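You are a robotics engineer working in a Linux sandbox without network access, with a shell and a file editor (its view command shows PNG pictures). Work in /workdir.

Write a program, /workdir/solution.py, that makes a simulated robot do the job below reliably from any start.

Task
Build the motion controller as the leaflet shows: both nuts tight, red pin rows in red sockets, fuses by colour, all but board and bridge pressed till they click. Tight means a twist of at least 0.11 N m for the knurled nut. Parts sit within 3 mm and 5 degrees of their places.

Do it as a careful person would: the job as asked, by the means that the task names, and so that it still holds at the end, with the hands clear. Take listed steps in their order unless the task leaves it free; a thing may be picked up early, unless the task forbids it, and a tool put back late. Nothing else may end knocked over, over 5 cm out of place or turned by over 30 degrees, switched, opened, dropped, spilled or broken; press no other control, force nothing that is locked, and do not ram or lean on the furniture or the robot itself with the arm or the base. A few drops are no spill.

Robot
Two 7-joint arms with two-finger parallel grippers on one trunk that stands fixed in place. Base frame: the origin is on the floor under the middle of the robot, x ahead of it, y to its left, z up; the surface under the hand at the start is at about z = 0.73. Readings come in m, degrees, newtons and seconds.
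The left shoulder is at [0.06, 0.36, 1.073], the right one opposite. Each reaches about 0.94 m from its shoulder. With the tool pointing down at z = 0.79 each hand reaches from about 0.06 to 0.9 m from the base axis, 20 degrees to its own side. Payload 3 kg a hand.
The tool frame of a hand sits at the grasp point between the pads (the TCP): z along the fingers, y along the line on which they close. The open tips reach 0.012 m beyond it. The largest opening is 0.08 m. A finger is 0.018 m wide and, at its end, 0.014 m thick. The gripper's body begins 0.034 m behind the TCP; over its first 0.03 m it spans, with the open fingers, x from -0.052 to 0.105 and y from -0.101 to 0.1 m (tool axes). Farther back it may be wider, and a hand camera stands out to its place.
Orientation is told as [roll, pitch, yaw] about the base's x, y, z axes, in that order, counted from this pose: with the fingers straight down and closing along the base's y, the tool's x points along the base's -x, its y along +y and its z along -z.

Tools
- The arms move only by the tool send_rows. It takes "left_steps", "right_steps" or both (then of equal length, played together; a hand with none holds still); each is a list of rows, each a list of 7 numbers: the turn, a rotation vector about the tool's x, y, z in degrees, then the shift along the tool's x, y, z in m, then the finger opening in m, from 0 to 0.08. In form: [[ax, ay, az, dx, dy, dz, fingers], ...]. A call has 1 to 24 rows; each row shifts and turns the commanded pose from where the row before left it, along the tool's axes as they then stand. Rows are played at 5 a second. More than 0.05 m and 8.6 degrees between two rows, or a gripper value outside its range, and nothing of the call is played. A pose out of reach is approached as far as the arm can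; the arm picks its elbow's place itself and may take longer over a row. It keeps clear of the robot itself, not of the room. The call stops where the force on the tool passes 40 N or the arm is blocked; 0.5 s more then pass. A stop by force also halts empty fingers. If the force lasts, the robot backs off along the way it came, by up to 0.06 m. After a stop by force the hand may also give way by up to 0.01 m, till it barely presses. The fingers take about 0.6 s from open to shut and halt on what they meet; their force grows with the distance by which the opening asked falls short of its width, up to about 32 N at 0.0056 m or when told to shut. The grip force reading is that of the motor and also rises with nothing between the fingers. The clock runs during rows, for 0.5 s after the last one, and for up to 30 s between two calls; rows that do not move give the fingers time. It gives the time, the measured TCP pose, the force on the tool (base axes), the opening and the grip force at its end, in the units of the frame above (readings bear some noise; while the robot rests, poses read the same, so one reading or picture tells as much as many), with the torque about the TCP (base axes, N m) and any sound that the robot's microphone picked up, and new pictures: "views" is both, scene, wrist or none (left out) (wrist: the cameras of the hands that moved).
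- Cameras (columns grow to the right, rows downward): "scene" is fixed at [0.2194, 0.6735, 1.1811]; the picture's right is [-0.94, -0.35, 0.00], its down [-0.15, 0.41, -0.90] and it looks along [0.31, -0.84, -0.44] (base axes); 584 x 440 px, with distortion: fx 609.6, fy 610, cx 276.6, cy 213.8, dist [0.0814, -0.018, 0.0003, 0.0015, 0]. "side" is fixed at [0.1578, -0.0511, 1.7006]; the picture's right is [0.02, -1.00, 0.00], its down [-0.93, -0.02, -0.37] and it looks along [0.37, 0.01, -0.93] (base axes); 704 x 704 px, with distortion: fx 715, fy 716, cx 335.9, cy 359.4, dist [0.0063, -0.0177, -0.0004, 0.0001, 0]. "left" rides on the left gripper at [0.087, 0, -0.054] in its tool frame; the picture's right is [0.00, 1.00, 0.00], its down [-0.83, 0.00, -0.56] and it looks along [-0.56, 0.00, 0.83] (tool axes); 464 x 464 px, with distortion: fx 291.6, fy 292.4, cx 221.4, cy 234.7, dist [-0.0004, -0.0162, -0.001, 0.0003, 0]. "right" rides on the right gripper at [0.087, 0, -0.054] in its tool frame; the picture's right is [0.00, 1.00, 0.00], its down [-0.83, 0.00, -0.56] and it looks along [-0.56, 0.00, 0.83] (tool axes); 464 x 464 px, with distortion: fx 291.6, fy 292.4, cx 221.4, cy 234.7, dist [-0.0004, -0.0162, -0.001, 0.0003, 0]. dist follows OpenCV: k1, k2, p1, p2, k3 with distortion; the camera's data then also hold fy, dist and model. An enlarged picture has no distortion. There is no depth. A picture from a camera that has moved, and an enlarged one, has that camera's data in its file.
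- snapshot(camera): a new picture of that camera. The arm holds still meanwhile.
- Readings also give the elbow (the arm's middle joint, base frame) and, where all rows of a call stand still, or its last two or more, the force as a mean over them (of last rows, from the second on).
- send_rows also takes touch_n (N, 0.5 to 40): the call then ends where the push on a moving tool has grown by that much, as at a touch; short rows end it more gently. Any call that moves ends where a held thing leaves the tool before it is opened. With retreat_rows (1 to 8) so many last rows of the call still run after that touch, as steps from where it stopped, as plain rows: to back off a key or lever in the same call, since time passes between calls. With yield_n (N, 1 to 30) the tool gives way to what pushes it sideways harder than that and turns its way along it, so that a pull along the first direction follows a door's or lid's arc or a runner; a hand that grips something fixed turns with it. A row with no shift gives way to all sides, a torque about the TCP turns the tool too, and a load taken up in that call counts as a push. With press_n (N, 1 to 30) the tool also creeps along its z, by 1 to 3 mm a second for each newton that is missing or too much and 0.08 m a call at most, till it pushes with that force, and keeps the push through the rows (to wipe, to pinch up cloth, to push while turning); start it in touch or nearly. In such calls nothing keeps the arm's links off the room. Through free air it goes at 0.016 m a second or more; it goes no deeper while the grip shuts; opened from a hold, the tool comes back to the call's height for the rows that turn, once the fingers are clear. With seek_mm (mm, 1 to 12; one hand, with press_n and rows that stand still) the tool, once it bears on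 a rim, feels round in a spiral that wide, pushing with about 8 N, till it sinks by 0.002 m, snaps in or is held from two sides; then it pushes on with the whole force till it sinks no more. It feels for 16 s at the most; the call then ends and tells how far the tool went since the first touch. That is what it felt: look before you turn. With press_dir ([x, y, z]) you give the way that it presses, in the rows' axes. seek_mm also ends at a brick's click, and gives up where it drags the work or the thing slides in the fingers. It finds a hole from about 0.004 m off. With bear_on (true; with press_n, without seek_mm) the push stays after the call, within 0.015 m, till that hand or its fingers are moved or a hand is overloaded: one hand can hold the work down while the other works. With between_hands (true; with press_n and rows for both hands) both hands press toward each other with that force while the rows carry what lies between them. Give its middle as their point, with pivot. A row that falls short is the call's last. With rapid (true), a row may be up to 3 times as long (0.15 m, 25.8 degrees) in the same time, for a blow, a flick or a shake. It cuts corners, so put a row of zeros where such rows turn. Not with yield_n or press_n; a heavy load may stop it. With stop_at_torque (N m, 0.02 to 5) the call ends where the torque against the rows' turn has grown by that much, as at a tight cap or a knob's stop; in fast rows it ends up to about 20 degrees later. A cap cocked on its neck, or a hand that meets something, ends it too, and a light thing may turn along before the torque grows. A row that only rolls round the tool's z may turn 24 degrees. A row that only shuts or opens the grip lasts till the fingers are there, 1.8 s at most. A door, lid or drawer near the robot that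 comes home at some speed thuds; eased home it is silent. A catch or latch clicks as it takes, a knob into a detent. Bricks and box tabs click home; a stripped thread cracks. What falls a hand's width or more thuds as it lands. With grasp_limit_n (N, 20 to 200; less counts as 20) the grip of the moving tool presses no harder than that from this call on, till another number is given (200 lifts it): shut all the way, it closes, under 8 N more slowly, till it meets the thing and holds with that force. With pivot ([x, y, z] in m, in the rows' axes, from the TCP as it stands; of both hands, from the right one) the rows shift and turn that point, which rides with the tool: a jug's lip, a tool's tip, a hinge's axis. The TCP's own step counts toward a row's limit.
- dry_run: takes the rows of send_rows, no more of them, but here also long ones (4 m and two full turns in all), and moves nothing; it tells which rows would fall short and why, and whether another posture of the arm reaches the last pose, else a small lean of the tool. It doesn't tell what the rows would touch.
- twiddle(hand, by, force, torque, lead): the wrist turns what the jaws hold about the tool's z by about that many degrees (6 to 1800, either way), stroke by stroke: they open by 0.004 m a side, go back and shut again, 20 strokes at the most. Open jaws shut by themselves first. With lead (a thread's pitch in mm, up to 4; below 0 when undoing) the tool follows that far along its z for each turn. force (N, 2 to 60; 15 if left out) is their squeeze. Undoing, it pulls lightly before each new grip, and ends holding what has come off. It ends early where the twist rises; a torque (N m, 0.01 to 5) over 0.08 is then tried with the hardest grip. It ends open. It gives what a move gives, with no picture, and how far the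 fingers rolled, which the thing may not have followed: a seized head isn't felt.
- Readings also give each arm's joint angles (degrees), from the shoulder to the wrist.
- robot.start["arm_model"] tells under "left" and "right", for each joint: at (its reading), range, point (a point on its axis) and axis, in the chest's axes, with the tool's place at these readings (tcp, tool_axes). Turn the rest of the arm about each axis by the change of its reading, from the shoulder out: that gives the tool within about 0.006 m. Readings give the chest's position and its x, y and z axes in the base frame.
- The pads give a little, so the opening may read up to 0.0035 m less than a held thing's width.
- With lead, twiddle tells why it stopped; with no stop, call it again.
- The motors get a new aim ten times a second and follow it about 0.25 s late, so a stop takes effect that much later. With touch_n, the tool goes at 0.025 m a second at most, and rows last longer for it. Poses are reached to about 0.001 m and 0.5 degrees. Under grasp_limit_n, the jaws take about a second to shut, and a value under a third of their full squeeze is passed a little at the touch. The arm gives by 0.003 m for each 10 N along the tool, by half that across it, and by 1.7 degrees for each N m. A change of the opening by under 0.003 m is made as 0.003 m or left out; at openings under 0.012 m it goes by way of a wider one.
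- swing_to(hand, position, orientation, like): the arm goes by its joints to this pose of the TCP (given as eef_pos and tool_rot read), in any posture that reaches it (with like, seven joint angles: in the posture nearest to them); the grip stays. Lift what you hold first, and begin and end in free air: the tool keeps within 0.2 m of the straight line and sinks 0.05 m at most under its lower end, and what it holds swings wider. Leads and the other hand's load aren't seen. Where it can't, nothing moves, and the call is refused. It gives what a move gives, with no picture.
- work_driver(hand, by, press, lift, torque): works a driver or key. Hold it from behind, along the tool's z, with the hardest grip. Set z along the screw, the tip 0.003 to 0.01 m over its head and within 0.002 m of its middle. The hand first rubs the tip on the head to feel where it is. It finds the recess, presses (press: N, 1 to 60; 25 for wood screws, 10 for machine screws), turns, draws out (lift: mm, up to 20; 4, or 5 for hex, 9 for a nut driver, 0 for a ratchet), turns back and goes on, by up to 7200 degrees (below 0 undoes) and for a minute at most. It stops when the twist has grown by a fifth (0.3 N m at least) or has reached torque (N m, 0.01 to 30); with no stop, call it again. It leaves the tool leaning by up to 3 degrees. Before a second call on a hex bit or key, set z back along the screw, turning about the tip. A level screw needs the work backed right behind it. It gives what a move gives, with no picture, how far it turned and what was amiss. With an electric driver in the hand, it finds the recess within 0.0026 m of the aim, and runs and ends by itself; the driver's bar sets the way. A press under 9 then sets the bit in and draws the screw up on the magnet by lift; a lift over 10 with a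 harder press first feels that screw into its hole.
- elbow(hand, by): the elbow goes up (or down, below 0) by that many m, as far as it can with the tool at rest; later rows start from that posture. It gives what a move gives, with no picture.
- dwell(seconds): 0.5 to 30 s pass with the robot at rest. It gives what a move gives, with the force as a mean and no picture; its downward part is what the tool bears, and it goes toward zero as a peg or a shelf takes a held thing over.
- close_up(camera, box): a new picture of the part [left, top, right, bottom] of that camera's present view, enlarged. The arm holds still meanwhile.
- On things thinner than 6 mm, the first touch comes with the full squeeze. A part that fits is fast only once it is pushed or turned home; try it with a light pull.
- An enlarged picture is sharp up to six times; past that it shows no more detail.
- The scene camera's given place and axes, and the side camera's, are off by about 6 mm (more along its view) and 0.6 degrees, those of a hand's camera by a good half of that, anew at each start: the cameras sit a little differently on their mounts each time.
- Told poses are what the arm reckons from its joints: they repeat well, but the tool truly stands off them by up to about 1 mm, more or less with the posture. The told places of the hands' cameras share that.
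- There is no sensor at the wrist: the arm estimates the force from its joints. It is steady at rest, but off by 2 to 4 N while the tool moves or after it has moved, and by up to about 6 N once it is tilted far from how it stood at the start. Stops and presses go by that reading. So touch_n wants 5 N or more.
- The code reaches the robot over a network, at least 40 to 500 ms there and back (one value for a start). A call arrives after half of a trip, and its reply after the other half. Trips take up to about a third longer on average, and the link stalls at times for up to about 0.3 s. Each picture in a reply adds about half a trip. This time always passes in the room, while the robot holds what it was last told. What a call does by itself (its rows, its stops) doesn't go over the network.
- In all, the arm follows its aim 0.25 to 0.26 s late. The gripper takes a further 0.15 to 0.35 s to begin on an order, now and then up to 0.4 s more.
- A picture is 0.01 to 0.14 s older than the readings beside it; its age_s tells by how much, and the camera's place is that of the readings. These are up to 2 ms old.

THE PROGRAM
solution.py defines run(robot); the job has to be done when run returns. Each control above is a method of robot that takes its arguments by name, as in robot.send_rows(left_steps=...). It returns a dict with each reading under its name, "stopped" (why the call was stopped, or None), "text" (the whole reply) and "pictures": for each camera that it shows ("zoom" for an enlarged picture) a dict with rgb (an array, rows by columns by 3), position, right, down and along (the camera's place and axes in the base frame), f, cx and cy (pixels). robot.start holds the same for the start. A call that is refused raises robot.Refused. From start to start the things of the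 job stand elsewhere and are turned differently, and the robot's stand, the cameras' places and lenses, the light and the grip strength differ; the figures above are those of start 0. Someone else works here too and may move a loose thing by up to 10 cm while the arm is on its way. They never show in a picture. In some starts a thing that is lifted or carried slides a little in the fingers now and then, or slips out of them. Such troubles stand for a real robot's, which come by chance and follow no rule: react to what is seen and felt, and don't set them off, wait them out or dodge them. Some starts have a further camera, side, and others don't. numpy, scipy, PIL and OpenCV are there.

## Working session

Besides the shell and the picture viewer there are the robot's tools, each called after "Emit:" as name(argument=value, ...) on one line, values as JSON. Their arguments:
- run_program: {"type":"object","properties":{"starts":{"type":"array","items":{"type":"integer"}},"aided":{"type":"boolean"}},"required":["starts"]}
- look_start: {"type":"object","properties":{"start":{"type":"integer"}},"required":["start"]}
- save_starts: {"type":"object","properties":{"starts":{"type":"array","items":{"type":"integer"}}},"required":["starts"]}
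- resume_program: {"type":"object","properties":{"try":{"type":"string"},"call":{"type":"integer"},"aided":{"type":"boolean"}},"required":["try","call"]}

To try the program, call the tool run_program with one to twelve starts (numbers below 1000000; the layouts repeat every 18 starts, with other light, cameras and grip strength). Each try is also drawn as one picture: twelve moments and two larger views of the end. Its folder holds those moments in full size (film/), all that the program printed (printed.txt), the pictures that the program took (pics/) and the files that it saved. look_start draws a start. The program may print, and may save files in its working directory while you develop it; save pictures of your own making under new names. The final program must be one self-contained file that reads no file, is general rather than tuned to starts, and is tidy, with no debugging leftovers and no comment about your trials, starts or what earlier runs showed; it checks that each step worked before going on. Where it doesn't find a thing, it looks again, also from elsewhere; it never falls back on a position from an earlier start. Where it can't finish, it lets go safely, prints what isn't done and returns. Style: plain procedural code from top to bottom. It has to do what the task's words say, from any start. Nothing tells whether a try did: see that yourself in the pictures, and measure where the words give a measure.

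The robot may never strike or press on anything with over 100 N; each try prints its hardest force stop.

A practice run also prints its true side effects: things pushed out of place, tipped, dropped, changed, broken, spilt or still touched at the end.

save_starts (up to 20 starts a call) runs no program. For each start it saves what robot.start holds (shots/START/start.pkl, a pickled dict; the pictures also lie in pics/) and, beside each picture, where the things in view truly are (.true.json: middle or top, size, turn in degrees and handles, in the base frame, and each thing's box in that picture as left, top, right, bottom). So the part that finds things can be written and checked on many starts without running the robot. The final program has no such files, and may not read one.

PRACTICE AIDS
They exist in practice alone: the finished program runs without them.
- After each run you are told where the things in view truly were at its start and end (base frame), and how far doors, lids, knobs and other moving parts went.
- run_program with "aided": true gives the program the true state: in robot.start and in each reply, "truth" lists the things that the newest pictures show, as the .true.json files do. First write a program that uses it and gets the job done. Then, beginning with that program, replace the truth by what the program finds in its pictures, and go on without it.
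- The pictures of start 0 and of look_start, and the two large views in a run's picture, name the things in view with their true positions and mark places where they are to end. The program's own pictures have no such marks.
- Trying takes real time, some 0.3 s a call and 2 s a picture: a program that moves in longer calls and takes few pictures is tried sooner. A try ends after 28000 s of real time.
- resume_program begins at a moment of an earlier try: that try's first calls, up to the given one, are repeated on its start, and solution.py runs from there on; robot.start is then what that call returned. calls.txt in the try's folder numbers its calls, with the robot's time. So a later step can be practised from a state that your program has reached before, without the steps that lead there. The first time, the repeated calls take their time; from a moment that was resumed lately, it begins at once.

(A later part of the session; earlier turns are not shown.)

```bash
cd /workdir && cat src/d_parts.py src/e_motion.py
```

```text
# ---------------------------------------------------------------------------------------------
# The parts. Seen from the front of the finished controller, x is to the right, y to the back and
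# z up; a part's origin lies in the face on which it is seated.
# ---------------------------------------------------------------------------------------------

STUDS = ((-81, -4), (81, -4))
POST_PINS = ((-99, 30), (99, 30))
DRIVER_SOCKETS = [(x, 31) for x in range(-60, 61, 24)]
FUSE_SOCKETS = {"red": (-50, -4), "blue": (-26, -4), "yellow": (30, -4)}
BLOCK_SOCKETS = ((-56, -39), (-29, -39), (-2, -39))
RADIO_SOCKET = (44, -37)
RACK_HOLDERS = (-49, 0, 49)


def module(colour, row, pins):
    """A small circuit board on a red and a black row of pins."""
    length = pins * 2.54 + 0.05
    pieces = [cuboid(colour, 0, 0, 2.5, 4.1, 2 * row + 3, length, 0.24)]
    for x, shade in ((-row, "red"), (row, "black")):
        pieces += [cuboid(shade, x, 0, 0, 2.5, 2.8, length, 0.22), cuboid(shade, x, 0, 4.1, 5.1, 2.8, length, 0.22)]
        pieces += [turned("brass", x, 2.54 * (pin - pins / 2 + 0.5), ((-6, 0.42), (0, 0.42)), 4)
                   for pin in range(pins)]
    return pieces


def socket_pair(x, y, row, length):
    return [cuboid("red", x - row, y, 1.6, 10.1, 5.5, length), cuboid("black", x + row, y, 1.6, 10.1, 5.5, length)]


def finger_pair(opening):
    def tip(inner, outer):
        return np.array([(side * x, y, z) for side in (-1, 1) for y in (inner, outer)
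                         for x, z in ((8.25, -6.2), (8.25, 9.5), (6.3, 11.5))])

    shank = np.array([(side * x, y, z) for side in (-1, 1)
                      for x, y, z in ((9, 8.2, -6.2), (9, 15.7, -6.2), (10.4, 17.5, -22.5),
                                      (10.4, 25.3, -22.5))])
    return make_model([(colour, (points + (0, opening / MM / 2, 0)) * (1, side, 1)) for side in (-1, 1)
                       for colour, points in (("black", tip(0, 9.9)), ("any", tip(9.9, 14.9)), ("any", shank))])


FINGER_BACK = make_model([("grey", np.array([(side * x, y, z) for side in (-1, 1) for y in (-0.05, 0.05)
                                             for x, z in ((9, -6.5), (9, 7.6), (8.2, 9.9), (5.5, 11.7))]))])
VENTS = [turned("black", x, y, ((-0.1, 2), (0.02, 2)), 8) for x in range(-60, 61, 8) for y in range(-32, 33, 8)]
SHAPES = {
    "power supply": [cuboid("grey", 0, 0, -32, 0, 214.2, 113.7, 0.8), cuboid("black", 65, -60, -24, -12, 64, 7)]
    + [turned("brass", x, y, ((0, 5.5), (8, 5.5)), 6) for x in (-81, 81) for y in (-44, -4, 43)]
    + [turned("any", x, y, ((8, 2), (18.3, 2), (20, 1)), 12) for x, y in STUDS]
    + [turned("any", 81, 43, ((8, 1.9), (13.5, 1.9), (16.5, 0.6)), 12)]
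    + [turned("any", x, y, ((0, 3), (10.3, 3), (12.3, 1.7)), 12) for x, y in POST_PINS] + VENTS,
    "board": [plate("navy", 0, 1.6, 180, 104, 4), cuboid("any", 2.5, -3, 1.6, 23.5, 18.9, 15.9),
              cuboid("black", 56, -3, 1.6, 2.9, 14, 14)]
    + [spot("any", x, y, 1.6, 2.55) for x, y in STUDS + ((81, 43),)]
    + sum((socket_pair(x, y, 6.35, 22.8) for x, y in DRIVER_SOCKETS), socket_pair(*RADIO_SOCKET, 10.2, 17.6))
    + [cuboid(colour, x, y, 1.6, 10.6, 20.6, 7) for colour, (x, y) in FUSE_SOCKETS.items()]
    + [cuboid("green", x, y, 1.6, 11.1, 18.3, 11.3) for x, y in BLOCK_SOCKETS],
    "bridge": [plate("orange", 0, 7, 214, 48.2, 5), spot("any", 0, 0, 7, 18)]
    + [piece for side in (-1, 1) for piece in (
        cuboid("orange", side * 22.75, 0, 7, 13, 1.6, 47.1), cuboid("orange", 0, side * 22.75, 7, 13, 43.9, 1.6),
        spot("any", side * 48, 0, 7, 13), spot("any", side * 99, 0, 7, 3.6))],
    "rack": [plate("black", 0, 2.5, 132, 28, 4)] + [cuboid("black", x, 0, 2.5, 10, 21, 7) for x in RACK_HOLDERS],
    "fan": [plate("black", 0, 20, 40, 40, 3.2), spot("grey", 0, 0, 20, 8)],
    "driver": module("purple", 6.35, 8) + [cuboid("purple", 0, 0, 4.1, 6.5, 9.6, 14.85, 0.24)]
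    + [cuboid("purple", x, 0, 6.5, 17.5, 1.3, 14.85, 0.24) for x in (-4.15, -1.38, 1.38, 4.15)],
    "radio": module("black", 10.2, 6) + [cuboid("grey", 0, 0, 4.1, 10.4, 15.3, 12.9, 0.2)],
    "block": [cuboid("green", 0, 0, 0, 15, 17, 13, 0.64), cuboid("green", 0, 0, -7.9, 0, 13.6, 6.8, 0.5)]
    + [spot("any", x, 0, 15.1, 2.83) for x in (-4.2, 4.2)],
    "nut": [turned("brass", 0, 0, ((4, 8.9), (14, 8.9))), turned("brass", 0, 0, ((0, 6.4), (4, 6.4))),
            spot("any", 0, 0, 14, 3.25), spot("any", 0, 0, 0.08, 3.25)],
    "post": [turned("grey", 0, 0, ((0, 7.2), (49, 7.2))), turned("grey", 0, 0, ((49, 3), (57.5, 3), (59.3, 1.9)))],
    **{colour + " fuse": [cuboid(colour, 0, 0, 0, 11, 18.4, 4.65, 0.3), cuboid(colour, 0, 0, 11, 13, 19.15, 5.5, 0.3)]
       + [cuboid("grey", x, 0, -6.5, 0, 5.1, 0.7) for x in (-4.7, 4.7)] for colour in FUSE_SOCKETS},
}
MODELS = {kind: make_model(pieces, 0.2 if kind == "nut" else 0.07) for kind, pieces in SHAPES.items()}
LARGE = ("power supply", "board", "bridge", "rack", "controller")


def bulk(kind):
    """The room that a part takes up: its pieces if it is large, else one box."""
    low, high = MODELS[kind]["low"] / MM, MODELS[kind]["high"] / MM
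    if kind in ("nut", "post"):
        radius = high[0, 0]
        return np.vstack([placed(turn("z", angle), lump((-radius, -radius / 2.4, 0), (radius, radius / 2.4, high[0, 2])))
                          for angle in (0, 45, 90, 135)] + [lump(low[-1], high[-1])])
    if kind in LARGE:
        return np.vstack([lump(one, two) for one, two in zip(low, high) if two[2] - one[2] > 0.5])
    return lump(low.min(0), high.max(0))


BULK = {kind: bulk(kind) for kind in MODELS}
# How many there are of each kind and the colour by which it is found, in the order of the search.
KINDS = {"board": (1, "navy"), "power supply": (1, "grey"), "bridge": (1, "orange"),
         "driver": (6, "purple"), "block": (3, "green"), "red fuse": (1, "red"), "blue fuse": (1, "blue"),
         "yellow fuse": (1, "yellow"), "rack": (1, "black"), "fan": (1, "black"), "nut": (2, "brass"),
         "post": (2, "grey"), "radio": (1, "grey")}
FUSES = [colour + " fuse" for colour in FUSE_SOCKETS]
# The turn about its z after which a part is the same again, and how it lies when loose.
SYMMETRY = {"nut": 15, "post": 15, "fan": 90, "bridge": 180, "rack": 180, **dict.fromkeys(FUSES, 180)}
LYING = {"driver": turn("y", 103) @ turn("z", 180), "block": turn("x", 90), **dict.fromkeys(FUSES, turn("x", 88))}
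# The steps of the leaflet, in their order: the part and its seat on the power supply.
STEPS = [(kind, pose(np.array(seat) * MM)) for kind, seat in (
    ("board", (0, 0, 8)), *(("nut", (x, y, 9.6)) for x, y in STUDS),
    *(("driver", (x, y, 18.1)) for x, y in DRIVER_SOCKETS),
    *((colour + " fuse", (x, y, 18.6)) for colour, (x, y) in FUSE_SOCKETS.items()),
    *(("block", (x, y, 19.1)) for x, y in BLOCK_SOCKETS), ("radio", (*RADIO_SOCKET, 18.1)),
    *(("post", (x, y, 0)) for x, y in POST_PINS), ("bridge", (0, 30, 49)), ("fan", (0, 30, 56)))]


def twins(kind):
    """The turns about its z that leave a part as it was."""
    return [turn("z", angle) for angle in range(0, 360, SYMMETRY.get(kind, 360))]


def ways_to_lie(kind):
    """The turns in which a part can come to rest on the table, the most upright first."""
    faces = ConvexHull(MODELS[kind]["corners"]).equations
    middle = middle_of(MODELS[kind])
    found = []
    for face in faces[np.argsort(faces[:, 2])]:
        lying = pose(rotation=Rotation.align_vectors([(0, 0, -1)], [face[:3]])[0].as_matrix())
        foot = middle - face[:3] * (face[:3] @ middle + face[3]) + 0.6 * MM * SIGNS[::2] * (1, 1, 0) @ lying[:3, :3]
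        if ((foot @ faces[:, :3].T + faces[:, 3] < 1e-7).all()
                and all((one @ twin)[2, :3] @ lying[2, :3] < 0.98 for one in found for twin in twins(kind))):
            found.append(lying)
    return found[:1] if kind in LARGE else found


WAYS_TO_LIE = {kind: ways_to_lie(kind) for kind in MODELS}
RACK_SEATS = [shift(x * MM, 0, 11.7 * MM) for x in RACK_HOLDERS]


# ---------------------------------------------------------------------------------------------
# Moving the arms
# ---------------------------------------------------------------------------------------------

WIDEST = 0.08
LINK_MARGINS = np.array([15] * 9 + [5] * 2) * MM
TRUNK = np.vstack([lump((-300, -600, 0), (175, 600, 745)), lump((-300, -120, 0), (100, 120, 1200))])
TABLE = lump((0, -2000, 0), (2000, 2000, 730))
PARKED = {"right": hand_pose((0.42, -0.37, 1.05)), "left": hand_pose((0.42, 0.40, 1.05))}


def reading(hand, name):
    return np.array(state["reply"][f"{hand}_{name}"])


def told_pose(hand):
    rotation = Rotation.from_euler("xyz", reading(hand, "tool_rot"), degrees=True).as_matrix()
    return pose(reading(hand, "eef_pos"), rotation) @ FINGERS_DOWN


def posture(hand):
    return (reading(hand, "joint angles") - JOINT_ZERO) * JOINT_SIGN


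def settle(hand, reply, target=None):
    """Takes in a reply; says whether the hand has come to its target."""
    state["reply"] = reply
    state["heard"] += str(reply.get("heard", ""))
    arm = arms[hand]
    arm["at"] = told_pose(hand) @ arm["bias"]
    if target is None or reply["stopped"]:
        return False
    distance, angle = apart(arm["at"], target)
    if distance < 1.2 * MM and angle < 0.8:
        arm["at"] = target
    return distance < 3 * MM and angle < 1.5


def rows_between(start, target, opening, step):
    distance, angle = apart(start, target)
    count = int(max(1, np.ceil(distance / step), np.ceil(angle / min(8.0, step * 400))))
    way = to_vector(inverse(start) @ target) / count
    return [[*np.degrees(way[3:]), *Rotation.from_rotvec(-row * way[3:]).apply(way[:3]), opening]
            for row in range(count)]


def slide(hand, *targets, step=0.03, touch_n=None):
    """Moves the tool in straight lines through the targets; says whether it got to the last."""
    arm = arms[hand]
    rows = []
    for start, target in zip((arm["at"], *targets), targets):
        rows += rows_between(start, target, arm["opening"], step)
    for first in range(0, len(rows), 24):
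        reply = state["robot"].send_rows(**{hand + "_steps": np.array(rows[first:first + 24]).tolist()},
                                         **(dict(touch_n=touch_n) if touch_n else {}))
        if reply["stopped"]:
            break
    return settle(hand, reply, targets[-1])


def set_fingers(hand, opening):
    """Opens or shuts the fingers; gives the gap that they have come to."""
    arm = arms[hand]
    arm["opening"] = float(np.clip(opening, 0, WIDEST))
    row = [0.0] * 6 + [arm["opening"]]
    settle(hand, state["robot"].send_rows(**{hand + "_steps": [row]}), arm["at"])
    return float(reading(hand, "finger_gap"))


def padded(lumps, margin):
    return lumps + np.r_[np.zeros(15), margin]


def tool_lumps(opening, kind=None, held=None):
    """The hand, and the part that it holds, each with the margin that it needs."""
    lumps = [finger_lumps(opening), padded(PALM, 3 * MM)]
    return np.vstack(lumps + ([] if kind is None else [placed(held, BULK[kind])]))


def present_tool(hand):
    arm = arms[hand]
    gap = max(float(reading(hand, "finger_gap")), arm["opening"])
    return tool_lumps(gap, arm["thing"]["kind"], arm["held"]) if arm["thing"] else tool_lumps(gap)


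def present_arm(hand):
    return arm_lumps(hand, posture(hand), present_tool(hand))


PARKED_ANGLES = {hand: min(all_postures(hand, PARKED[hand]), key=strain) for hand in HANDS}
PARKED_ARM = {hand: padded(arm_lumps(hand, PARKED_ANGLES[hand], tool_lumps(WIDEST)), 10 * MM) for hand in HANDS}


def obstacles(*skipped):
    """The room and the things that stand in it."""
    skipped += tuple(arm["thing"] for arm in arms.values())
    return np.vstack([state["room"]] + [placed(thing["pose"], BULK[thing["kind"]]) for thing in things
                                        if all(thing is not one for one in skipped)])


def ceiling(around):
    """The height of the tallest thing on the table."""
    return np.max(corners_of(around[len(state["room"]):])[:, 2], initial=state["table"])


def headroom(tool, lumps, around):
    """By how much the tool has to rise to be well above all the things on the table."""
    return ceiling(around) + 0.017 - corners_of(placed(tool, lumps))[:, 2].min()


def airspace():
    return np.vstack([state["room"], lump((200, -700, 0), (950, 450, ceiling(obstacles()) / MM))])


def arm_room(hand, angles, around):
    """The clearance of the arm's links, beyond the margin that they need."""
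    lumps = arm_lumps(hand, angles, np.zeros((0, 16)))
    lumps[..., 15] += LINK_MARGINS
    return np.minimum(clearance(lumps[..., 2:, :], around, 0.03), clearance(lumps[..., 3:, :], TRUNK, 0.03))


def good_postures(hand, tool, around, near=None):
    """The postures for a pose of the tool in which the links are clear, with their costs, best first."""
    found = all_postures(hand, tool)
    cost = strain(found) + (0 if near is None else (((found - near) / 150) ** 2).sum(1))
    order = np.argsort(cost)
    order = np.r_[order[:10], order[10::1 + len(order) // 60]]
    if not len(order):
        return found, cost
    room = arm_room(hand, found[order], around)
    cost = cost[order] + np.maximum(1 - room / 0.03, 0)
    keep = np.argsort(cost)
    keep = keep[room[keep] > 0]
    return found[order][keep], cost[keep]


def follow(hand, angles, tool):
    """The posture to which the arm comes when its tool goes a short way; None if it can't."""
    found = () if angles is None else all_postures(hand, tool)
    change = np.abs(found - angles).max(1) if len(found) else [np.inf]
    return found[np.argmin(((found - angles) ** 2).sum(1))] if np.min(change) < 45 else None


def swing_is_clear(hand, start, end, around, tool):
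    sweep = np.abs(end - start).max()
    share = np.linspace(0, 1, int(sweep / 2) + 4)
    path = start + share[:, None] * (end - start)
    places = tool_pose(hand, path)
    points = places[:, :3, 3]
    if (points[:, 2].min() < min(points[0, 2], points[-1, 2]) - 0.04
            or np.linalg.norm(points - points[0] - share[:, None] * (points[-1] - points[0]), axis=1).max() > 0.17):
        return False
    room = clearance(placed(places, tool), around, 0.03)
    allowed = np.minimum(room[0] + share * sweep * 0.2 * MM, room[-1] + (1 - share) * sweep * 0.2 * MM) - MM
    if (room < np.minimum(allowed, 0.012)).any():
        return False
    room = arm_room(hand, path, around)
    return room.min() >= min(room[0] - MM, room[-1] - MM, 0)


def is_clear(hand, angles, around, tool, margin=0.0):
    return (arm_room(hand, angles, around) > min(margin, 0)
            and clearance(placed(tool_pose(hand, angles), tool), around, 0.03) > margin)


def shortened(path, is_free):
    """The stops of a path that can't be left out."""
    if len(path) == 1:
        return []
    farthest = next(index for index in range(len(path) - 1, 0, -1) if index == 1 or is_free(path[0], path[index]))
    return [path[farthest]] + shortened(path[farthest:], is_free)


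def find_path(hand, end, around):
    """Postures through which the arm can swing to the last one, found by growing paths from both ends."""
    start, tool = posture(hand), present_tool(hand)

    def is_free(one, two):
        return swing_is_clear(hand, one, two, around, tool)

    if is_free(start, end):
        return [end]
    random = np.random.default_rng(0)
    leaving, coming, found = [[start]], [[end]], []
    for attempt in range(900):
        growing, waiting = (leaving, coming) if attempt % 2 else (coming, leaving)
        aim = random.dirichlet((0.7, 0.7, 0.5)) @ [start, end, PARKED_ANGLES[hand]] + random.normal(0, 8 + attempt / 25, 7)
        aim = np.clip(aim, JOINT_LOW + 5, JOINT_HIGH - 5)
        path = min(growing, key=lambda one: np.linalg.norm(one[-1] - aim))
        stop = path[-1] + (aim - path[-1]) * min(1, random.uniform(10, 60) / np.abs(aim - path[-1]).max())
        if is_clear(hand, stop, around, tool, 0.012) and is_free(path[-1], stop):
            growing.append(path + [stop])
            rest = min(waiting, key=lambda one: np.linalg.norm(one[-1] - stop))
            if is_free(stop, rest[-1]):
                whole = growing[-1] + rest[::-1]
                found.append(shortened(whole if growing is leaving else whole[::-1], is_free))
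        if len(found) == 4:
            break
    return min(found, default=None,
               key=lambda path: np.linalg.norm(np.diff([start] + path, axis=0), axis=1).sum() + 30 * len(path))


def swing_joints(hand, place, angles, splits=2):
    """One swing by the joints; where the robot refuses it, the same way in halves."""
    orientation = Rotation.from_matrix((place @ FINGERS_DOWN)[:3, :3]).as_euler("xyz", degrees=True)
    try:
        reply = state["robot"].swing_to(hand=hand, position=place[:3, 3].tolist(), orientation=orientation.tolist(),
                                        like=(angles * JOINT_SIGN + JOINT_ZERO).tolist())
    except state["robot"].Refused as refusal:
        if not splits:
            raise Trouble(f"a swing of the {hand} arm was refused: {refusal}")
        halfway = (posture(hand) + angles) / 2
        swing_joints(hand, tool_pose(hand, halfway), halfway, splits - 1)
        return swing_joints(hand, place, angles, splits - 1)
    if not settle(hand, reply, place) and (reply["stopped"] or apart(arms[hand]["at"], place)[0] > 0.01):
        raise Trouble(f"the {hand} arm was stopped on its way: {reply['stopped']}")


def swing(hand, target, angles=None, opening=None):
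    """Takes the hand through free air to the target; the other arm makes way if it has to."""
    other = OTHER[hand]
    rise = headroom(arms[hand]["at"], present_tool(hand), obstacles())
    if rise > 5 * MM:
        slide(hand, raised(arms[hand]["at"], rise))
    if opening is not None and opening < arms[hand]["opening"]:
        set_fingers(hand, opening)
    if angles is None:
        choice = good_postures(hand, target, np.vstack([airspace(), PARKED_ARM[other]]), posture(hand))[0]
        if not len(choice):
            raise Trouble(f"the {hand} arm can't reach its place")
        angles = choice[0]
    other_arm = padded(present_arm(other), 5 * MM)
    clear = is_clear(hand, angles, other_arm, present_tool(hand), -3 * MM)
    path = find_path(hand, angles, np.vstack([airspace(), other_arm])) if clear else None
    if path is None and not (is_parked(other) or arms[other]["thing"] or target is PARKED[hand]):
        park(other)
        return swing(hand, target, angles, opening)
    if path is None:
        raise Trouble(f"the {hand} arm has no free way")
    for stop in path:
        swing_joints(hand, target if stop is angles else tool_pose(hand, stop), stop)
    if opening is not None and opening > arms[hand]["opening"]:
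        set_fingers(hand, opening)


def is_parked(hand):
    return np.abs(posture(hand) - PARKED_ANGLES[hand]).max() < 15 and apart(arms[hand]["at"], PARKED[hand])[0] < 0.02


def park(hand):
    if not is_parked(hand):
        swing(hand, PARKED[hand], PARKED_ANGLES[hand])
```

```bash
cd /workdir && cat src/f_look.py src/g_survey.py
```

```text
# ---------------------------------------------------------------------------------------------
# The hand cameras
# ---------------------------------------------------------------------------------------------

MOUNT = pose((0.087, 0, -0.054), np.c_[(0, 1, 0), unit(np.array([-0.8269, 0, -0.5623])),
                                       unit(np.array([-0.5623, 0, 0.8269]))])


def camera_pose(shot):
    left, _, right = np.linalg.svd(np.c_[shot["right"], shot["down"], shot["along"]])
    return pose(shot["position"], left @ right)


def whole_view(hand, tool=None):
    """What the hand's camera covers, without a picture."""
    arm = arms[hand]
    return dict(arm["lens"], pose=(arm["at"] if tool is None else tool) @ arm["mount"])


def take_picture(hand, box):
    arm = arms[hand]
    reply = state["robot"].close_up(camera=hand, box=[int(side) for side in box])
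    state["heard"] += str(reply.get("heard", ""))
    shot = reply["pictures"]["zoom"]
    arm["at"] = camera_pose(shot) @ inverse(MOUNT)
    arm["bias"] = inverse(told_pose(hand)) @ arm["at"]
    return develop(shot, arm["at"] @ arm["mount"], arm["gains"])


def look_at(hand, points, margin=0.005):
    """An enlarged picture that holds the points, as far as the camera sees them."""
    view = whole_view(hand)
    full = view["size"]
    depth = np.maximum(moved(inverse(view["pose"]), points)[:, 2:], 0.03)
    pixels = np.clip(project(view, points), 0, full)
    low = np.maximum(pixels - margin * view["f"] / depth, 0).min(0)
    high = np.minimum(pixels + margin * view["f"] / depth, full).max(0)
    size = int(np.clip((high - low).max(), full / 6, full))
    corner = np.clip((low + high - size) / 2, 0, full - size).astype(int)
    return take_picture(hand, (*corner, *(corner + size)))


def outline(kind, place):
    model = MODELS[kind]
    return moved(place, np.where(SIGNS < 0, model["low"].min(0), model["high"].max(0)))


def fingers_seen(hand):
    return finger_pair(float(reading(hand, "finger_gap"))), arms[hand]["at"]


def calibrate(hand):
    """Finds how the camera really sits on the hand, from where it sees the open fingers."""
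    arm = arms[hand]
    fingers = fingers_seen(hand)[0]
    picture = dict(take_picture(hand, (0, 0, arm["lens"]["size"], arm["lens"]["size"])), pose=MOUNT)
    way = unit(MOUNT[:3, 3])
    guesses = best_matches(picture, fingers, [pose(way * depth * MM) for depth in range(-9, 10, 3)], 0.009,
                           normal=way, detail=200)
    slack = (6, 6, 6, 0.3, 0.3, 0.3)
    place, share = max((fit_pose([picture], fingers, guess, slack, windows=(8, 6, 4, 3, 2, 1.5))
                        for _, _, guess in guesses), key=lambda fit: fit[1])
    if share < 0.45:
        return False
    arm["mount"] = inverse(place) @ MOUNT
    pads = [moved(arm["at"], np.where(SIGNS < 0, fingers["low"][piece], fingers["high"][piece])) for piece in (0, 3)]
    pictures = [dict(look_at(hand, pad, 0.008), pose=MOUNT) for pad in pads]
    place, share = fit_pose(pictures, fingers, place, slack, windows=(5, 4, 3, 2, 1.5))
    arm["mount"] = inverse(place) @ MOUNT
    return True


def begin(robot):
    cv2.setNumThreads(1)
    state.update(robot=robot, reply=robot.start, table=0.73, room=TABLE, heard="", tried=[], undone=[])
    things.clear()
    for hand, arm in arms.items():
        shot = robot.start["pictures"][hand]
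        arm.update(at=told_pose(hand), bias=np.eye(4), opening=WIDEST, thing=None, held=None, mount=MOUNT,
                   gains=wood_gains(shot["rgb"]),
                   lens=dict(f=shot["f"], centre=np.array([shot["cx"], shot["cy"]]), size=len(shot["rgb"])))


def viewpoint(eye, yaw, pitch):
    """The pose of the tool that has its camera at this place."""
    place = hand_pose((0, 0, 0), yaw, pitch)
    return pose(np.array(eye) - moved(place, MOUNT[:3, 3])) @ place


# ---------------------------------------------------------------------------------------------
# Finding the things on the table
# ---------------------------------------------------------------------------------------------

def resting(kind, point, lying):
    """The pose of a part that is turned like this and rests on the table with its middle over the point."""
    model = MODELS[kind]
    middle = moved(lying, middle_of(model))
    lowest = moved(lying, model["corners"])[:, 2].min()
    return shift(point[0] - middle[0], point[1] - middle[1], state["table"] - lowest) @ lying


def rest_poses(kind, point, lying):
    repeat = SYMMETRY.get(kind, 360) if abs(lying[2, 2]) > 0.99 else 360
    return [resting(kind, point, turn("z", yaw) @ lying) for yaw in range(0, repeat, 6 if kind in LARGE else 15)]


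def centre_of(kind, place):
    return moved(place, middle_of(MODELS[kind]))


def size_of(kind):
    return np.linalg.norm(MODELS[kind]["high"].max(0) - MODELS[kind]["low"].min(0))


def cover(pictures, points, margin):
    """Takes what the points enclose, with a margin, out of the search in these pictures."""
    for picture in pictures:
        depth = moved(inverse(picture["pose"]), points)[:, 2]
        if depth.min() > 0.01:
            hull = cv2.convexHull(np.int32(np.clip(project(picture, points), -9999, 9999)))
            cv2.fillConvexPoly(picture["open"], hull, 0)
            cv2.polylines(picture["open"], [hull], True, 0, 1 + int(2 * margin * picture["f"] / depth.mean()))


def values_at(picture, plane, points):
    """The plane's values where the picture shows the points, and 0 elsewhere."""
    u, v = np.moveaxis(np.rint(project(picture, points)).astype(int), -1, 0)
    shown = (np.minimum(u, v) >= 0) & (np.maximum(u, v) < len(plane))
    return plane[v * shown, u * shown] * shown


def shown_share(picture, kind, place):
    return values_at(picture, picture["open"], outline(kind, place)).mean()


def table_shows(pictures, colour, xs, ys):
    """Where on a grid in the table's plane any of the pictures has this colour."""
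    points = np.stack(np.meshgrid(xs, ys, [state["table"]], indexing="ij"), -1)[:, :, 0]
    return np.max([values_at(picture, picture["shares"][COLOURS.index(colour)] * picture["open"], points)
                   for picture in pictures], 0) > 127


def find_wall(pictures):
    """The wall beside the table's right edge, as a lump."""
    xs, ys = np.arange(0.42, 0.8, 0.02), np.arange(-0.9, -0.3, 0.002)
    edge = ys[ndimage.minimum_filter1d(table_shows(pictures, "wood", xs, ys), 9, origin=-4).argmax(1)]
    first, second = np.triu_indices(len(xs), 5)
    slope = np.median((edge[first] - edge[second]) / (xs[first] - xs[second]))
    foot = shift(0, np.median(edge - slope * xs)) @ turn("z", np.degrees(np.arctan(slope)))
    return placed(foot, lump((-500, -300, 0), (1500, -6, 2000)))


def find_leaflets(pictures):
    """What stands at the back of the table, as a row of lumps that lean like the leaflets."""
    xs, ys = np.arange(0.56, 1.1, 0.002), np.arange(-0.7, 0.7, 0.01)
    wood = table_shows(pictures, "wood", xs, ys).T
    begins = (table_shows(pictures, "grey", xs, ys).T & ~ndimage.maximum_filter1d(wood, 3, origin=-1)
              & (ndimage.uniform_filter1d(np.float32(wood), 41, origin=-20) < 0.3))
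    feet = ndimage.median_filter(np.where(begins.any(1), xs[begins.argmax(1)], xs[-1]), 9)
    feet = ndimage.grey_opening(feet, 11)
    return np.vstack([placed(shift(x, y, state["table"]) @ turn("y", 25.9), lump((0, -10, 0), (120, 10, 310), 3))
                      for x, y in zip(feet, ys)])


def patches(kind, pictures):
    """The middles of the patches that have the colour and about the size of this kind of thing."""
    found, size = [], size_of(kind)
    height = np.ptp(moved(LYING.get(kind, np.eye(4)), MODELS[kind]["corners"])[:, 2])
    for picture in pictures:
        whole = np.array([(0, 0), (picture["size"],) * 2])
        mask = np.uint8(evidence(picture, COLOURS.index(KINDS[kind][1]), *whole) > 0.1)
        mask = cv2.morphologyEx(mask, cv2.MORPH_CLOSE, np.ones((5, 5), np.uint8))
        _, _, boxes, middles = cv2.connectedComponentsWithStats(mask)
        for box, middle in zip(boxes[1:], middles[1:]):
            point = on_level(picture, middle, state["table"] + 0.65 * height)
            scale = moved(inverse(picture["pose"]), point)[2] / picture["f"]
            share = np.sqrt(box[4]) * scale / size
            if share > 0.1 and box[2:4].max() * scale < 2.5 * size:
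                found.append((-abs(share - 0.5), point))
    found = [point for _, point in sorted(found, key=lambda patch: -patch[0])]
    return [point for index, point in enumerate(found)
            if all(np.linalg.norm(point - earlier) > size / 4 for earlier in found[:index])]


def judge(kind, place, pictures, rim):
    """How well all the pictures that look there bear out a part at this pose."""
    size = size_of(kind)
    scores = [(shown_share(picture, kind, place), picture) for picture in pictures]
    scores = [(shown ** 2 * picture["f"], best_matches(picture, MODELS[kind], [place], 0.004 + size / 30, rim=rim))
              for shown, picture in scores if shown > (0.2 if size > 0.1 else 0.7)]
    scores = np.array([(weight, matches[0][1]) for weight, matches in scores] + [(30, 0)])
    return np.average(scores[:, 1], weights=scores[:, 0])


def search(kind, pictures, ways):
    """Where the pictures show things of this kind that lie in one of these ways: (score, pose), best first."""
    found, size, model = [], size_of(kind), MODELS[kind]
    vivid = KINDS[kind][1] not in ("grey", "black")
    rim = 0 if vivid else min(size / 9, 0.006)
    for point in patches(kind, pictures)[:8 if size > 0.2 else 30]:
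        poses = [place for lying in ways for place in rest_poses(kind, point, lying)]
        picture = max(pictures, key=lambda view: shown_share(view, kind, poses[0]) ** 3 * view["f"]
                      - 100 * np.linalg.norm(view["pose"][:3, 3] - point))
        for _, _, place in best_matches(picture, model, poses, size / 2, detail=90 if size > 0.1 else 36, rim=rim)[:1]:
            place, edges = fit_pose([picture], model, place, (size * 50, size * 50, 0.3, 0.3, 0.3, 5))
            colours = judge(kind, place, pictures, rim)
            found.append((np.sqrt(max(colours, 0) * max(edges - 0.25, 0.3 * vivid)), place))
    found.sort(key=lambda match: -match[0])
    centres = np.array([centre_of(kind, place) for _, place in found])
    return [match for index, match in enumerate(found)
            if (np.linalg.norm((centres[:index] - centres[index])[:, :2], axis=1) > 0.015).all()]


def overview(hand):
    """The camera's whole picture and two enlarged ones, with the robot itself left out of the search."""
    size = arms[hand]["lens"]["size"]
    part = int(0.58 * size)
    pictures = [take_picture(hand, box) for box in ((0, 0, size, size), (0, 0, part, part), (size - part, 0, size, part))]
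    pictures[0]["open"][int(0.96 * size):] = 0
    fingers = placed(arms[hand]["at"], finger_lumps(float(reading(hand, "finger_gap"))))
    for lumps in np.split(fingers, 2) + list(present_arm(OTHER[hand])[:, None]):
        cover(pictures, corners_of(lumps), 0.002)
    return pictures


def tour(offset):
    """Pictures of the whole table; the offset gives other points of view."""
    pictures = []
    for hand, columns in (("right", (-0.36, -0.10)), ("left", (0.18,))):
        park(OTHER[hand])
        rows = [(0.39, 20), (0.55, 0)]
        for y in columns:
            for x, pitch in rows:
                swing(hand, viewpoint((x + offset[0], y + offset[1], 1.13), 0, pitch))
                if arms[hand]["mount"] is MOUNT:
                    calibrate(hand)
                pictures += overview(hand)
            rows.reverse()
    return pictures


def cover_room(pictures):
    """Leaves the floor, the wall and the leaflets out of the search."""
    for picture in pictures:
        points = on_level(picture, np.indices(picture["open"].shape).T, state["table"])
        wall = state["wall"][0]
        beyond = ((points - wall[:3]) @ wall[3:12].reshape(3, 3))[..., 1] < wall[13] + 0.006
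        picture["open"][beyond | (points[..., 0] < 0.2)] = 0
    for one in state["leaflets"]:
        cover(pictures, corners_of(one[None]), 0.003)


def cover_things(pictures, *skipped):
    for thing in things:
        if all(thing is not one for one in skipped):
            cover(pictures, moved(thing["pose"], MODELS[thing["kind"]]["corners"]), 0.003)


def all_of(kind):
    return [thing for thing in things if thing["kind"] == kind]


def take_stock(pictures, kinds):
    """Adds the things of these kinds that are not yet known."""
    for kind in kinds:
        missing = KINDS[kind][0] - len(all_of(kind))
        for score, place in search(kind, pictures, [LYING.get(kind, np.eye(4))])[:missing] if missing else ():
            if score > 0.22:
                things.append(dict(kind=kind, pose=place, seated=False, lost=False))
                cover(pictures, moved(place, MODELS[kind]["corners"]), 0.003)


def survey():
    """Finds the wall, the leaflets and all the parts; looks again from elsewhere while any are missing."""
    for hand in HANDS:
        if arms[hand]["at"][2, 3] < 1.03:
            slide(hand, raised(arms[hand]["at"], 1.04 - arms[hand]["at"][2, 3]))
    for offset in ((0, 0), (0.03, 0.07), (-0.02, -0.05)):
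        pictures = tour(offset)
        state.update(wall=find_wall(pictures), leaflets=np.zeros((0, 16)))
        cover_room(pictures)
        cover_things(pictures)
        take_stock(pictures, ("board", "power supply"))
        state["leaflets"] = find_leaflets(pictures)
        state["room"] = np.vstack([TABLE, state["wall"], state["leaflets"]])
        cover_room(pictures)
        take_stock(pictures, KINDS)
        missing = [kind for kind, (count, _) in KINDS.items() if len(all_of(kind)) < count]
        if not missing:
            state["front"] = min(thing["pose"][0, 3] for thing in things) - 0.03
            return
    raise Trouble("not found: " + ", ".join(missing))
```

```bash
cd /workdir && cat src/h_plan.py
```

```text
# ---------------------------------------------------------------------------------------------
# Grips, and plans that take a part from where it lies to its seat
# ---------------------------------------------------------------------------------------------

# Grips from above in which a part can be seated: closing axis, width, middle, height of the fingertips.
TOP_GRIPS = {"board": [("y", 15.9, 2.5, -3, 12.5), ("x", 18.9, 2.5, -3, 12.5)], "nut": [("y", 17.8, 0, 0, 6.5)],
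             "driver": [("y", 14.85, 0, 0, 8)], "block": [("y", 13, 0, 0, 7)], "post": [("y", 14.4, 0, 0, 30)],
             "radio": [("x", 23.4, 0, 0, 1.5), ("y", 12.9, 0, 0, 5.6)], "bridge": [("y", 48.2, 0, 0, 1.2), ("x", 47.1, 0, 0, 7.8)],
             "fan": [("y", 40, 0, 0, 8)], **dict.fromkeys(FUSES, [("y", 5.5, 0, 0, 7.5)])}
# Boxes by whose opposite faces a part can be held in other ways: corners and closing axes.
HOLDS = {"driver": [((-7.85, -10.2, 0), (7.85, 10.2, 5.1), "xy"), ((-4.8, -7.4, 6.5), (4.8, 7.4, 17.5), "xy"),
                    ((-6.4, -1, -6), (6.4, 1, 17.5), "z")],
         "block": [((-8.5, -6.5, 0), (8.5, 6.5, 15), "xy"), ((-6.8, -3.3, -8), (6.8, 3.3, 15), "z")],
         "radio": [((-11.7, -7.65, 0), (11.7, 7.65, 5.1), "xy")],
         "post": [((-2, -7.2, 0), (2, 7.2, 49), "y")], "fan": [((-20, -20, 0), (20, 20, 20), "xyz")],
         "nut": [((-2, -8.9, 4), (2, 8.9, 14), "y"), ((-2, -6.4, 0), (2, 6.4, 4), "y")], "board": [], "bridge": [],
         **dict.fromkeys(FUSES, [((-9.2, -2.3, 0), (9.2, 2.3, 11), "xy"), ((-7, -0.8, -6.5), (7, 0.8, 13), "z")])}
ACROSS = {"x": turn("z", 90) @ FINGERS_DOWN, "y": FINGERS_DOWN, "z": turn("x", 90) @ FINGERS_DOWN}
HALF_TURN = turn("z", 180)
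PICK_PLAY, SEAT_PLAY, NARROWEST = 8 * MM, 4 * MM, 12.5 * MM
BACK, LIFT = 0.05, 0.04
MEETING_POINTS = ((0.42, 0.0, 0.9), (0.46, 0.1, 0.9), (0.46, -0.08, 0.94))


def opened(grip, play):
    return max(grip["width"] + play, NARROWEST)


def top_grips(kind):
    """The grips in which a part can be seated. A grip's pose is that of the tool in the part's frame."""
    grips = []
    for rank, (axis, width, x, y, tip) in enumerate(TOP_GRIPS[kind]):
        for lean in (0,) if kind == "nut" else (0, 15, -15, 30, -30):
            height = tip + 6 * np.cos(np.radians(lean)) + 7.5 * abs(np.sin(np.radians(lean)))
            place = pose(np.array([x, y, height]) * MM) @ ACROSS[axis] @ turn("y", lean) @ shift(z=-6 * MM)
            grips += [dict(pose=place @ side, width=width * MM, cost=0.3 * rank + abs(lean) / 10)
                      for side in (np.eye(4), HALF_TURN)[:1 if kind in SYMMETRY else 2]]
    return grips


def alike(kind, grip):
    """The grips that can't be told from this one once the part is in the hand."""
    return [dict(grip, pose=twin @ grip["pose"]) for twin in twins(kind)]


def side_grips(kind, place, around, top=np.inf):
    """Any grips for a part at this pose, with the fingertips on it no higher than top."""
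    grips = []
    model = MODELS[kind]
    own = BULK[kind] if kind in ("nut", "post") else np.vstack(
        [lump(low / MM, high / MM) for low, high in zip(model["low"], model["high"])])
    near = around[clearance(around[:, None], placed(place, BULK[kind]), 0.06) < 0.06]
    offsets = np.array([(x, 0, z) for x in np.arange(-22, 22.1, 1) for z in np.arange(-22, 22.1, 1)]) * MM
    for (low, high, axes), twin in itertools.product(HOLDS[kind], twins(kind)[:1 + (len(twins(kind)) - 1) // 2]):
        low, high = np.array(low) * MM, np.array(high) * MM
        for axis, lean in itertools.product(axes, range(0, 360, 15)):
            frame = twin @ pose((low + high) / 2) @ ACROSS[axis] @ turn("y", lean)
            across, along = (place @ frame)[2, 1:3]
            if along > -0.55 or abs(across) > 0.45:
                continue
            sizes = np.where(np.arange(3) == "xyz".index(axis), 0, high - low)
            width = (high - low).sum() - sizes.sum()
            grid = np.stack(np.meshgrid(*[np.linspace(-0.45, 0.45, 8 if size else 1) * size for size in sizes]), -1)
            face = moved(inverse(frame) @ twin, grid.reshape(-1, 3) + (low + high) / 2) - offsets[:, None]
            touched = within(face[..., 0], -8 * MM, 8 * MM, MM) * within(face[..., 2], -6 * MM, 11 * MM, MM)
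            area = touched.mean(1) * sizes[sizes > 0].prod() / MM ** 2
            cost = 25 / (area + 0.1) + np.linalg.norm(offsets - (0, 0, -4 * MM), axis=1) / 0.04 + 2 * (1 + along)
            poses = np.tile(frame, (len(offsets), 1, 1))
            poses[:, :3, 3] = moved(frame, offsets)
            tips = corners_of(finger_lumps(width)[::3])
            fitting = (area > 10) & ((poses[:, :3, 3] + (tips @ frame[:3, :3].T).max(0))[:, 2] < top)
            fitting &= (place @ poses)[:, 2, 3] + (tips @ (place @ frame)[2, :3]).min() > state["table"] + 0.5 * MM
            order = np.nonzero(fitting)[0][np.argsort(cost[fitting])][:400]
            for poses_now, fingers, others in ((place @ poses, max(width + PICK_PLAY, NARROWEST), near),
                                               (poses, width + 1.2 * MM, own)):
                if len(order):
                    order = order[clearance(placed(poses_now[order], finger_lumps(fingers)), others, MM) > 0][:40]
            grips += [dict(pose=poses[best] @ side, width=width, cost=cost[best])
                      for best in order[:1] for side in (np.eye(4), HALF_TURN)]
    return grips


def surroundings(*skipped):
    """The obstacles, with a margin round all but the table and what lies flat on it."""
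    around = obstacles(*skipped)
    around[corners_of(around)[:, 2].reshape(-1, 8).max(1) > state["table"] + 4 * MM, 15] += 1.5 * MM
    around[0] = lump((0, -2000, 0), (2000, 2000, state["table"] / MM))
    return around


def line_of_sight(eye, point):
    way = point - eye
    axes = Rotation.align_vectors([way], [(0, 0, 1)])[0].as_matrix()
    return placed(pose(eye, axes), lump((0, 0, 20), (0, 0, np.linalg.norm(way) / MM - 8), 1))


def access(hand, tool, opening, around, ends):
    """How the arm can have its tool at this pose and go from there to each end: (cost, posture at the first end)."""
    paths = [[tool @ from_vector(share * to_vector(inverse(tool) @ end)) for share in (0.1, 0.25, 0.5, 0.75, 1)]
             for end in ends]
    lumps = placed(np.array(sum(paths, [tool])), tool_lumps(opening))
    if clearance(lumps, around, MM).min() <= 0:
        return None
    tightness = 1 - clearance(lumps, around[1:], 5 * MM).min() / (5 * MM)
    for angles, cost in list(zip(*good_postures(hand, tool, around)))[:3]:
        postures = [follow(hand, follow(hand, angles, path[2]), path[4]) for path in paths]
        if all(one is not None for one in postures) and arm_room(hand, np.array(postures), around).min() > 0:
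            return max(cost, *strain(np.array(postures))) + tightness, postures[0]
    return None


def way_to_pick(hand, kind, place, grip, around):
    """The cheapest way to take the part in a grip like this one; grips that have failed there cost more."""
    ways, room = [], np.vstack([around, PARKED_ARM[OTHER[hand]]])
    for one in alike(kind, grip) if grip.get("alike") else [grip]:
        tool = place @ one["pose"]
        rise = max(headroom(tool, tool_lumps(one["width"], kind, inverse(one["pose"])), around), LIFT)
        start = tool @ shift(z=rise / tool[2, 2])
        for out in (raised(tool, rise), raised(start, 0.01))[:1 if kind in LARGE or tool[2, 2] < -0.99 else 2]:
            found = access(hand, tool, opened(one, PICK_PLAY), room, [start, out])
            if found:
                sight = line_of_sight(moved(tool @ shift(z=-BACK), MOUNT[:3, 3]), centre_of(kind, place))
                doubts = int(clearance(sight, around[1:], MM) <= 0)
                doubts += sum(side == hand and is_near(tool, tried, 0.01, 20) for side, tried in state["tried"])
                ways.append(dict(hand=hand, grip=one, start=start, out=out, angles=found[1],
                                 cost=found[0] + one["cost"] + 3 * doubts))
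                break
    return min(ways, key=lambda way: way["cost"], default=None)


def way_to_seat(hand, kind, seat, grip, around):
    """The cheapest way to seat a part that is held in this grip, with the turn that it is to have there."""
    ways, room = [], np.vstack([around, PARKED_ARM[OTHER[hand]]])
    for twin in twins(kind):
        tool = seat @ twin @ grip["pose"]
        start = raised(tool, max(headroom(tool, tool_lumps(grip["width"], kind, inverse(grip["pose"])), around), LIFT))
        found = access(hand, tool, opened(grip, SEAT_PLAY), room, [start])
        if found:
            ways.append(dict(hand=hand, grip=grip, start=start, angles=found[1], cost=found[0], twin=twin))
    return min(ways, key=lambda way: way["cost"], default=None)


def ways_to_seat(thing, seat):
    around = surroundings(thing)
    ways = [way_to_seat(hand, thing["kind"], seat, grip, around) for hand in HANDS for grip in top_grips(thing["kind"])]
    return sorted(filter(None, ways), key=lambda way: way["cost"] + way["grip"]["cost"])


def direct_plan(kind, place, endings, around):
    """One hand picks the part and seats it."""
    plans = []
    for ending in endings if place[2, 2] > 0.7 else ():
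        if plans and ending["cost"] + ending["grip"]["cost"] > min(plan["cost"] for plan in plans):
            break
        pick = way_to_pick(ending["hand"], kind, place, dict(ending["grip"], alike=True), around)
        if pick:
            plans.append(dict(pick=pick, ending=ending, cost=pick["cost"] + ending["cost"]))
    return min(plans, key=lambda plan: plan["cost"], default=None)


def hands_clear(given, taken):
    """The least gap between two hands that hold a part in these grips, or come to them and leave them."""
    gaps = []
    for one, two in ((given, taken), (taken, given)):
        way = np.array([one["pose"] @ shift(z=-back) for back in (0, 0.01, 0.025, BACK)])
        moving, still = placed(way, hand_lumps(opened(one, PICK_PLAY))), placed(two["pose"], hand_lumps(two["width"]))
        gaps += [clearance(moving[:, :6], still[:6], 0.02).min() + 2 * MM, clearance(moving[:, 6:], still, 0.02).min()]
    return min(gaps)


def find_meeting(giver, given, taken, around):
    """A pose of the part in the air at which both hands can hold it, with their postures."""
    taker = OTHER[giver]
    ways = given["pose"][:3, 2], taken["pose"][:3, 2]
    up = unit(-ways[0] - ways[1]) if ways[0] @ ways[1] > -0.9999 else given["pose"][:3, 0]
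    towards = unit(ways[1] - ways[0]) * (1 if giver == "left" else -1)
    upright = pose(rotation=np.array([np.cross(towards, up), towards, up]))
    meetings = []
    for yaw, roll, pitch in sorted(itertools.product((0, 30, -30, 60, -60), (0, 20, -20), (0, -25, 25)),
                                   key=lambda turns: np.abs(turns).sum()):
        for point in MEETING_POINTS:
            place = pose(point) @ turn("z", yaw) @ turn("x", roll) @ turn("y", pitch) @ upright
            tools = place @ given["pose"], place @ taken["pose"]
            first = access(giver, tools[0], WIDEST / 2, around, [tools[0], tools[0] @ shift(z=-BACK)])
            if not first:
                continue
            both = np.vstack([around, arm_lumps(giver, first[1], np.zeros((0, 16)))])
            second = access(taker, tools[1], WIDEST / 2, both, [tools[1] @ shift(z=-BACK)])
            if second:
                over = clearance(placed(pose((*point[:2], 0)), lump((0, 0, 740), (0, 0, 850))), around[1:], 0.06)
                meetings.append(dict(place=place, angles={giver: first[1], taker: second[1]},
                                     cost=first[0] + second[0] + 1 - max(over, 0) / 0.06))
        if len(meetings) >= 12:
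            break
    return min(meetings, key=lambda meeting: meeting["cost"], default=None)


def passing_plan(kind, place, endings, around):
    """One hand picks the part and passes it to the other, which seats it."""
    grips = side_grips(kind, place, around, (TOP_GRIPS[kind][0][4] - 1.4) * MM)
    picks = [way_to_pick(hand, kind, place, grip, around) for grip in grips
             for hand in {OTHER[ending["hand"]] for ending in endings}]
    pairs = [(pick["cost"] + ending["cost"] + ending["grip"]["cost"], pick, ending, taken)
             for pick in filter(None, picks) for ending in endings if ending["hand"] != pick["hand"]
             for taken in alike(kind, ending["grip"])]
    plans = []
    for cost, pick, ending, taken in sorted(pairs, key=lambda pair: pair[0]):
        if plans and (len(plans) > 3 or cost + 2 > min(plan["cost"] for plan in plans)):
            break
        gap = hands_clear(pick["grip"], taken)
        meeting = gap > 3 * MM and find_meeting(pick["hand"], pick["grip"], taken, around)
        if meeting:
            plans.append(dict(pick=pick, ending=ending, taken=taken, meeting=meeting, cost=cost + meeting["cost"]))
    return min(plans, key=lambda plan: plan["cost"], default=None)


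def best_plan(kind, place, endings, around):
    return (direct_plan(kind, place, endings, around)
            or (passing_plan(kind, place, endings, around) if place[2, 2] < 0.9 else None))


def ways_to_lift(kind, place, around):
    """The ways in which either hand can take the part at all, the best first."""
    grips = [dict(grip, alike=True) for grip in top_grips(kind)] if place[2, 2] > 0.9 else []
    picks = [way_to_pick(hand, kind, place, grip, around) for grip in grips for hand in HANDS]
    if not any(picks):
        picks = [way_to_pick(hand, kind, place, grip, around) for grip in side_grips(kind, place, around) for hand in HANDS]
    return sorted(filter(None, picks), key=lambda pick: pick["cost"])


def free_spots(thing):
    """Points on the table, among the other things, where there is room for this one; the best first."""
    points = np.array([(x, y, state["table"] + 0.02) for x in np.arange(state["front"], 0.66, 0.02)
                       for y in np.arange(-0.3, 0.24, 0.02)])
    probes = np.tile(lump((0, 0, -15), (0, 0, 40)), (len(points), 1, 1))
    probes[:, 0, :3] += points
    room = clearance(probes, obstacles(thing)[1:], 0.2) - min(size_of(thing["kind"]) / 2, 0.045)
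    cost = np.linalg.norm(points[:, :2] - (0.45, 0), axis=1) + 4 * np.maximum(0.035 + size_of(thing["kind"]) - room, 0)
    spots = []
    for point in points[room > 0.012][np.argsort(cost[room > 0.012])]:
        if all(np.linalg.norm(point - spot) > 0.035 for spot in spots):
            spots.append(point)
    return spots


def release_pose(kind, lying, grip):
    """How a held part is let go to rest like this, with the tool not too flat; and how far it then sinks."""
    tilt = Rotation.align_vectors([(0, 0, -1)], [(lying @ grip["pose"])[:3, 2]])[0].as_rotvec()
    excess = max(np.linalg.norm(tilt) - np.radians(50), 0)
    release = resting(kind, (0, 0), from_vector(np.r_[0, 0, 0, unit(tilt) * excess]) @ lying)
    tips = corners_of(placed(release @ grip["pose"], finger_lumps(opened(grip, PICK_PLAY))))[:, 2].min()
    release = raised(release, max(state["table"] + 0.3 * MM - tips, 0))
    return release, centre_of(kind, release)[2] - centre_of(kind, resting(kind, (0, 0), lying))[2] + excess * 0.01


def ways_to_lay(thing, picks, lying, most=0.016):
    """Plans in which the part is taken in one of these ways and laid like this at a free spot, the best first."""
    kind, around = thing["kind"], surroundings(thing)
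    drops = [(pick, *release_pose(kind, lying, pick["grip"])) for pick in picks]
    drops = sorted(((pick["cost"] + fall / (2 * MM), pick, release) for pick, release, fall in drops if fall < most),
                   key=lambda drop: drop[0])
    plans = []
    for point in free_spots(thing)[:15] if drops else ():
        for yaw in range(0, 360, 45):
            there = shift(*point[:2]) @ turn("z", yaw)
            spot = there @ resting(kind, (0, 0), lying)
            if clearance(placed(spot, BULK[kind]), around[1:]) < 8 * MM:
                continue
            ways = [(cost, pick, way_to_pick(pick["hand"], kind, there @ release, dict(pick["grip"], alike=False), around),
                     there @ release) for cost, pick, release in drops[:4]]
            ways = [dict(pick=pick, drop=drop, release=release, spot=spot, cost=cost + drop["cost"])
                    for cost, pick, drop, release in ways if drop]
            plans += sorted(ways, key=lambda way: way["cost"])[:1]
        if len(plans) >= 12:
            break
    return sorted(plans, key=lambda plan: plan["cost"])


def ways_to_rest(kind, place):
    """The turns in which the part can rest, those nearest to this pose first."""
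    ways = []
    for lying in sorted((way @ twin for way in WAYS_TO_LIE[kind] for twin in twins(kind)),
                        key=lambda way: -way[2, :3] @ place[2, :3]):
        if all(lying[2, :3] @ way[2, :3] < 0.8 for way in ways):
            ways.append(lying)
    return ways


def moving_plan(thing, picks, endings, later):
    """One hand puts the part down at a spot from which there is a plan for it among the later obstacles."""
    for lying in ways_to_rest(thing["kind"], thing["pose"]):
        good = []
        for plan in ways_to_lay(thing, picks, lying):
            onward = best_plan(thing["kind"], plan["spot"], endings, later)
            if onward:
                good.append(dict(plan, cost=plan["cost"] + onward["cost"]))
            if len(good) >= 3:
                break
        if good:
            return min(good, key=lambda plan: plan["cost"])
    return None


def seat_of(step):
    return all_of("power supply")[0]["pose"] @ STEPS[step][1]


def last_step(kind):
    return max(step for step, (one, _) in enumerate(STEPS) if one == kind)


def loose_parts():
    return [thing for thing in things if thing["kind"] in TOP_GRIPS and not thing["seated"]]


def foreseen(thing, *skipped):
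    """The obstacles as they will be when the last part of this kind has its turn."""
    step = last_step(thing["kind"])
    gone = [other for other in things if other["kind"] in TOP_GRIPS and last_step(other["kind"]) < step]
    seated = [padded(placed(seat_of(earlier), BULK[STEPS[earlier][0]]), 1.5 * MM) for earlier in range(step)]
    return np.vstack([surroundings(thing, *gone, *skipped), *seated])


def blocker_of(thing):
    """The loose part that does most to keep the hands from this one."""
    lumps = placed(thing["pose"], BULK[thing["kind"]])
    gaps = [(clearance(lumps, placed(other["pose"], BULK[other["kind"]]), 0.12), other)
            for other in loose_parts() if other is not thing]
    near = [other for gap, other in sorted(gaps, key=lambda pair: pair[0] - 0.07 * (pair[1]["kind"] == "post"))
            if gap < 0.12]
    for other in near[:4]:
        if ways_to_lift(thing["kind"], thing["pose"], surroundings(thing, other)):
            return other
    return near[0] if near else None
```

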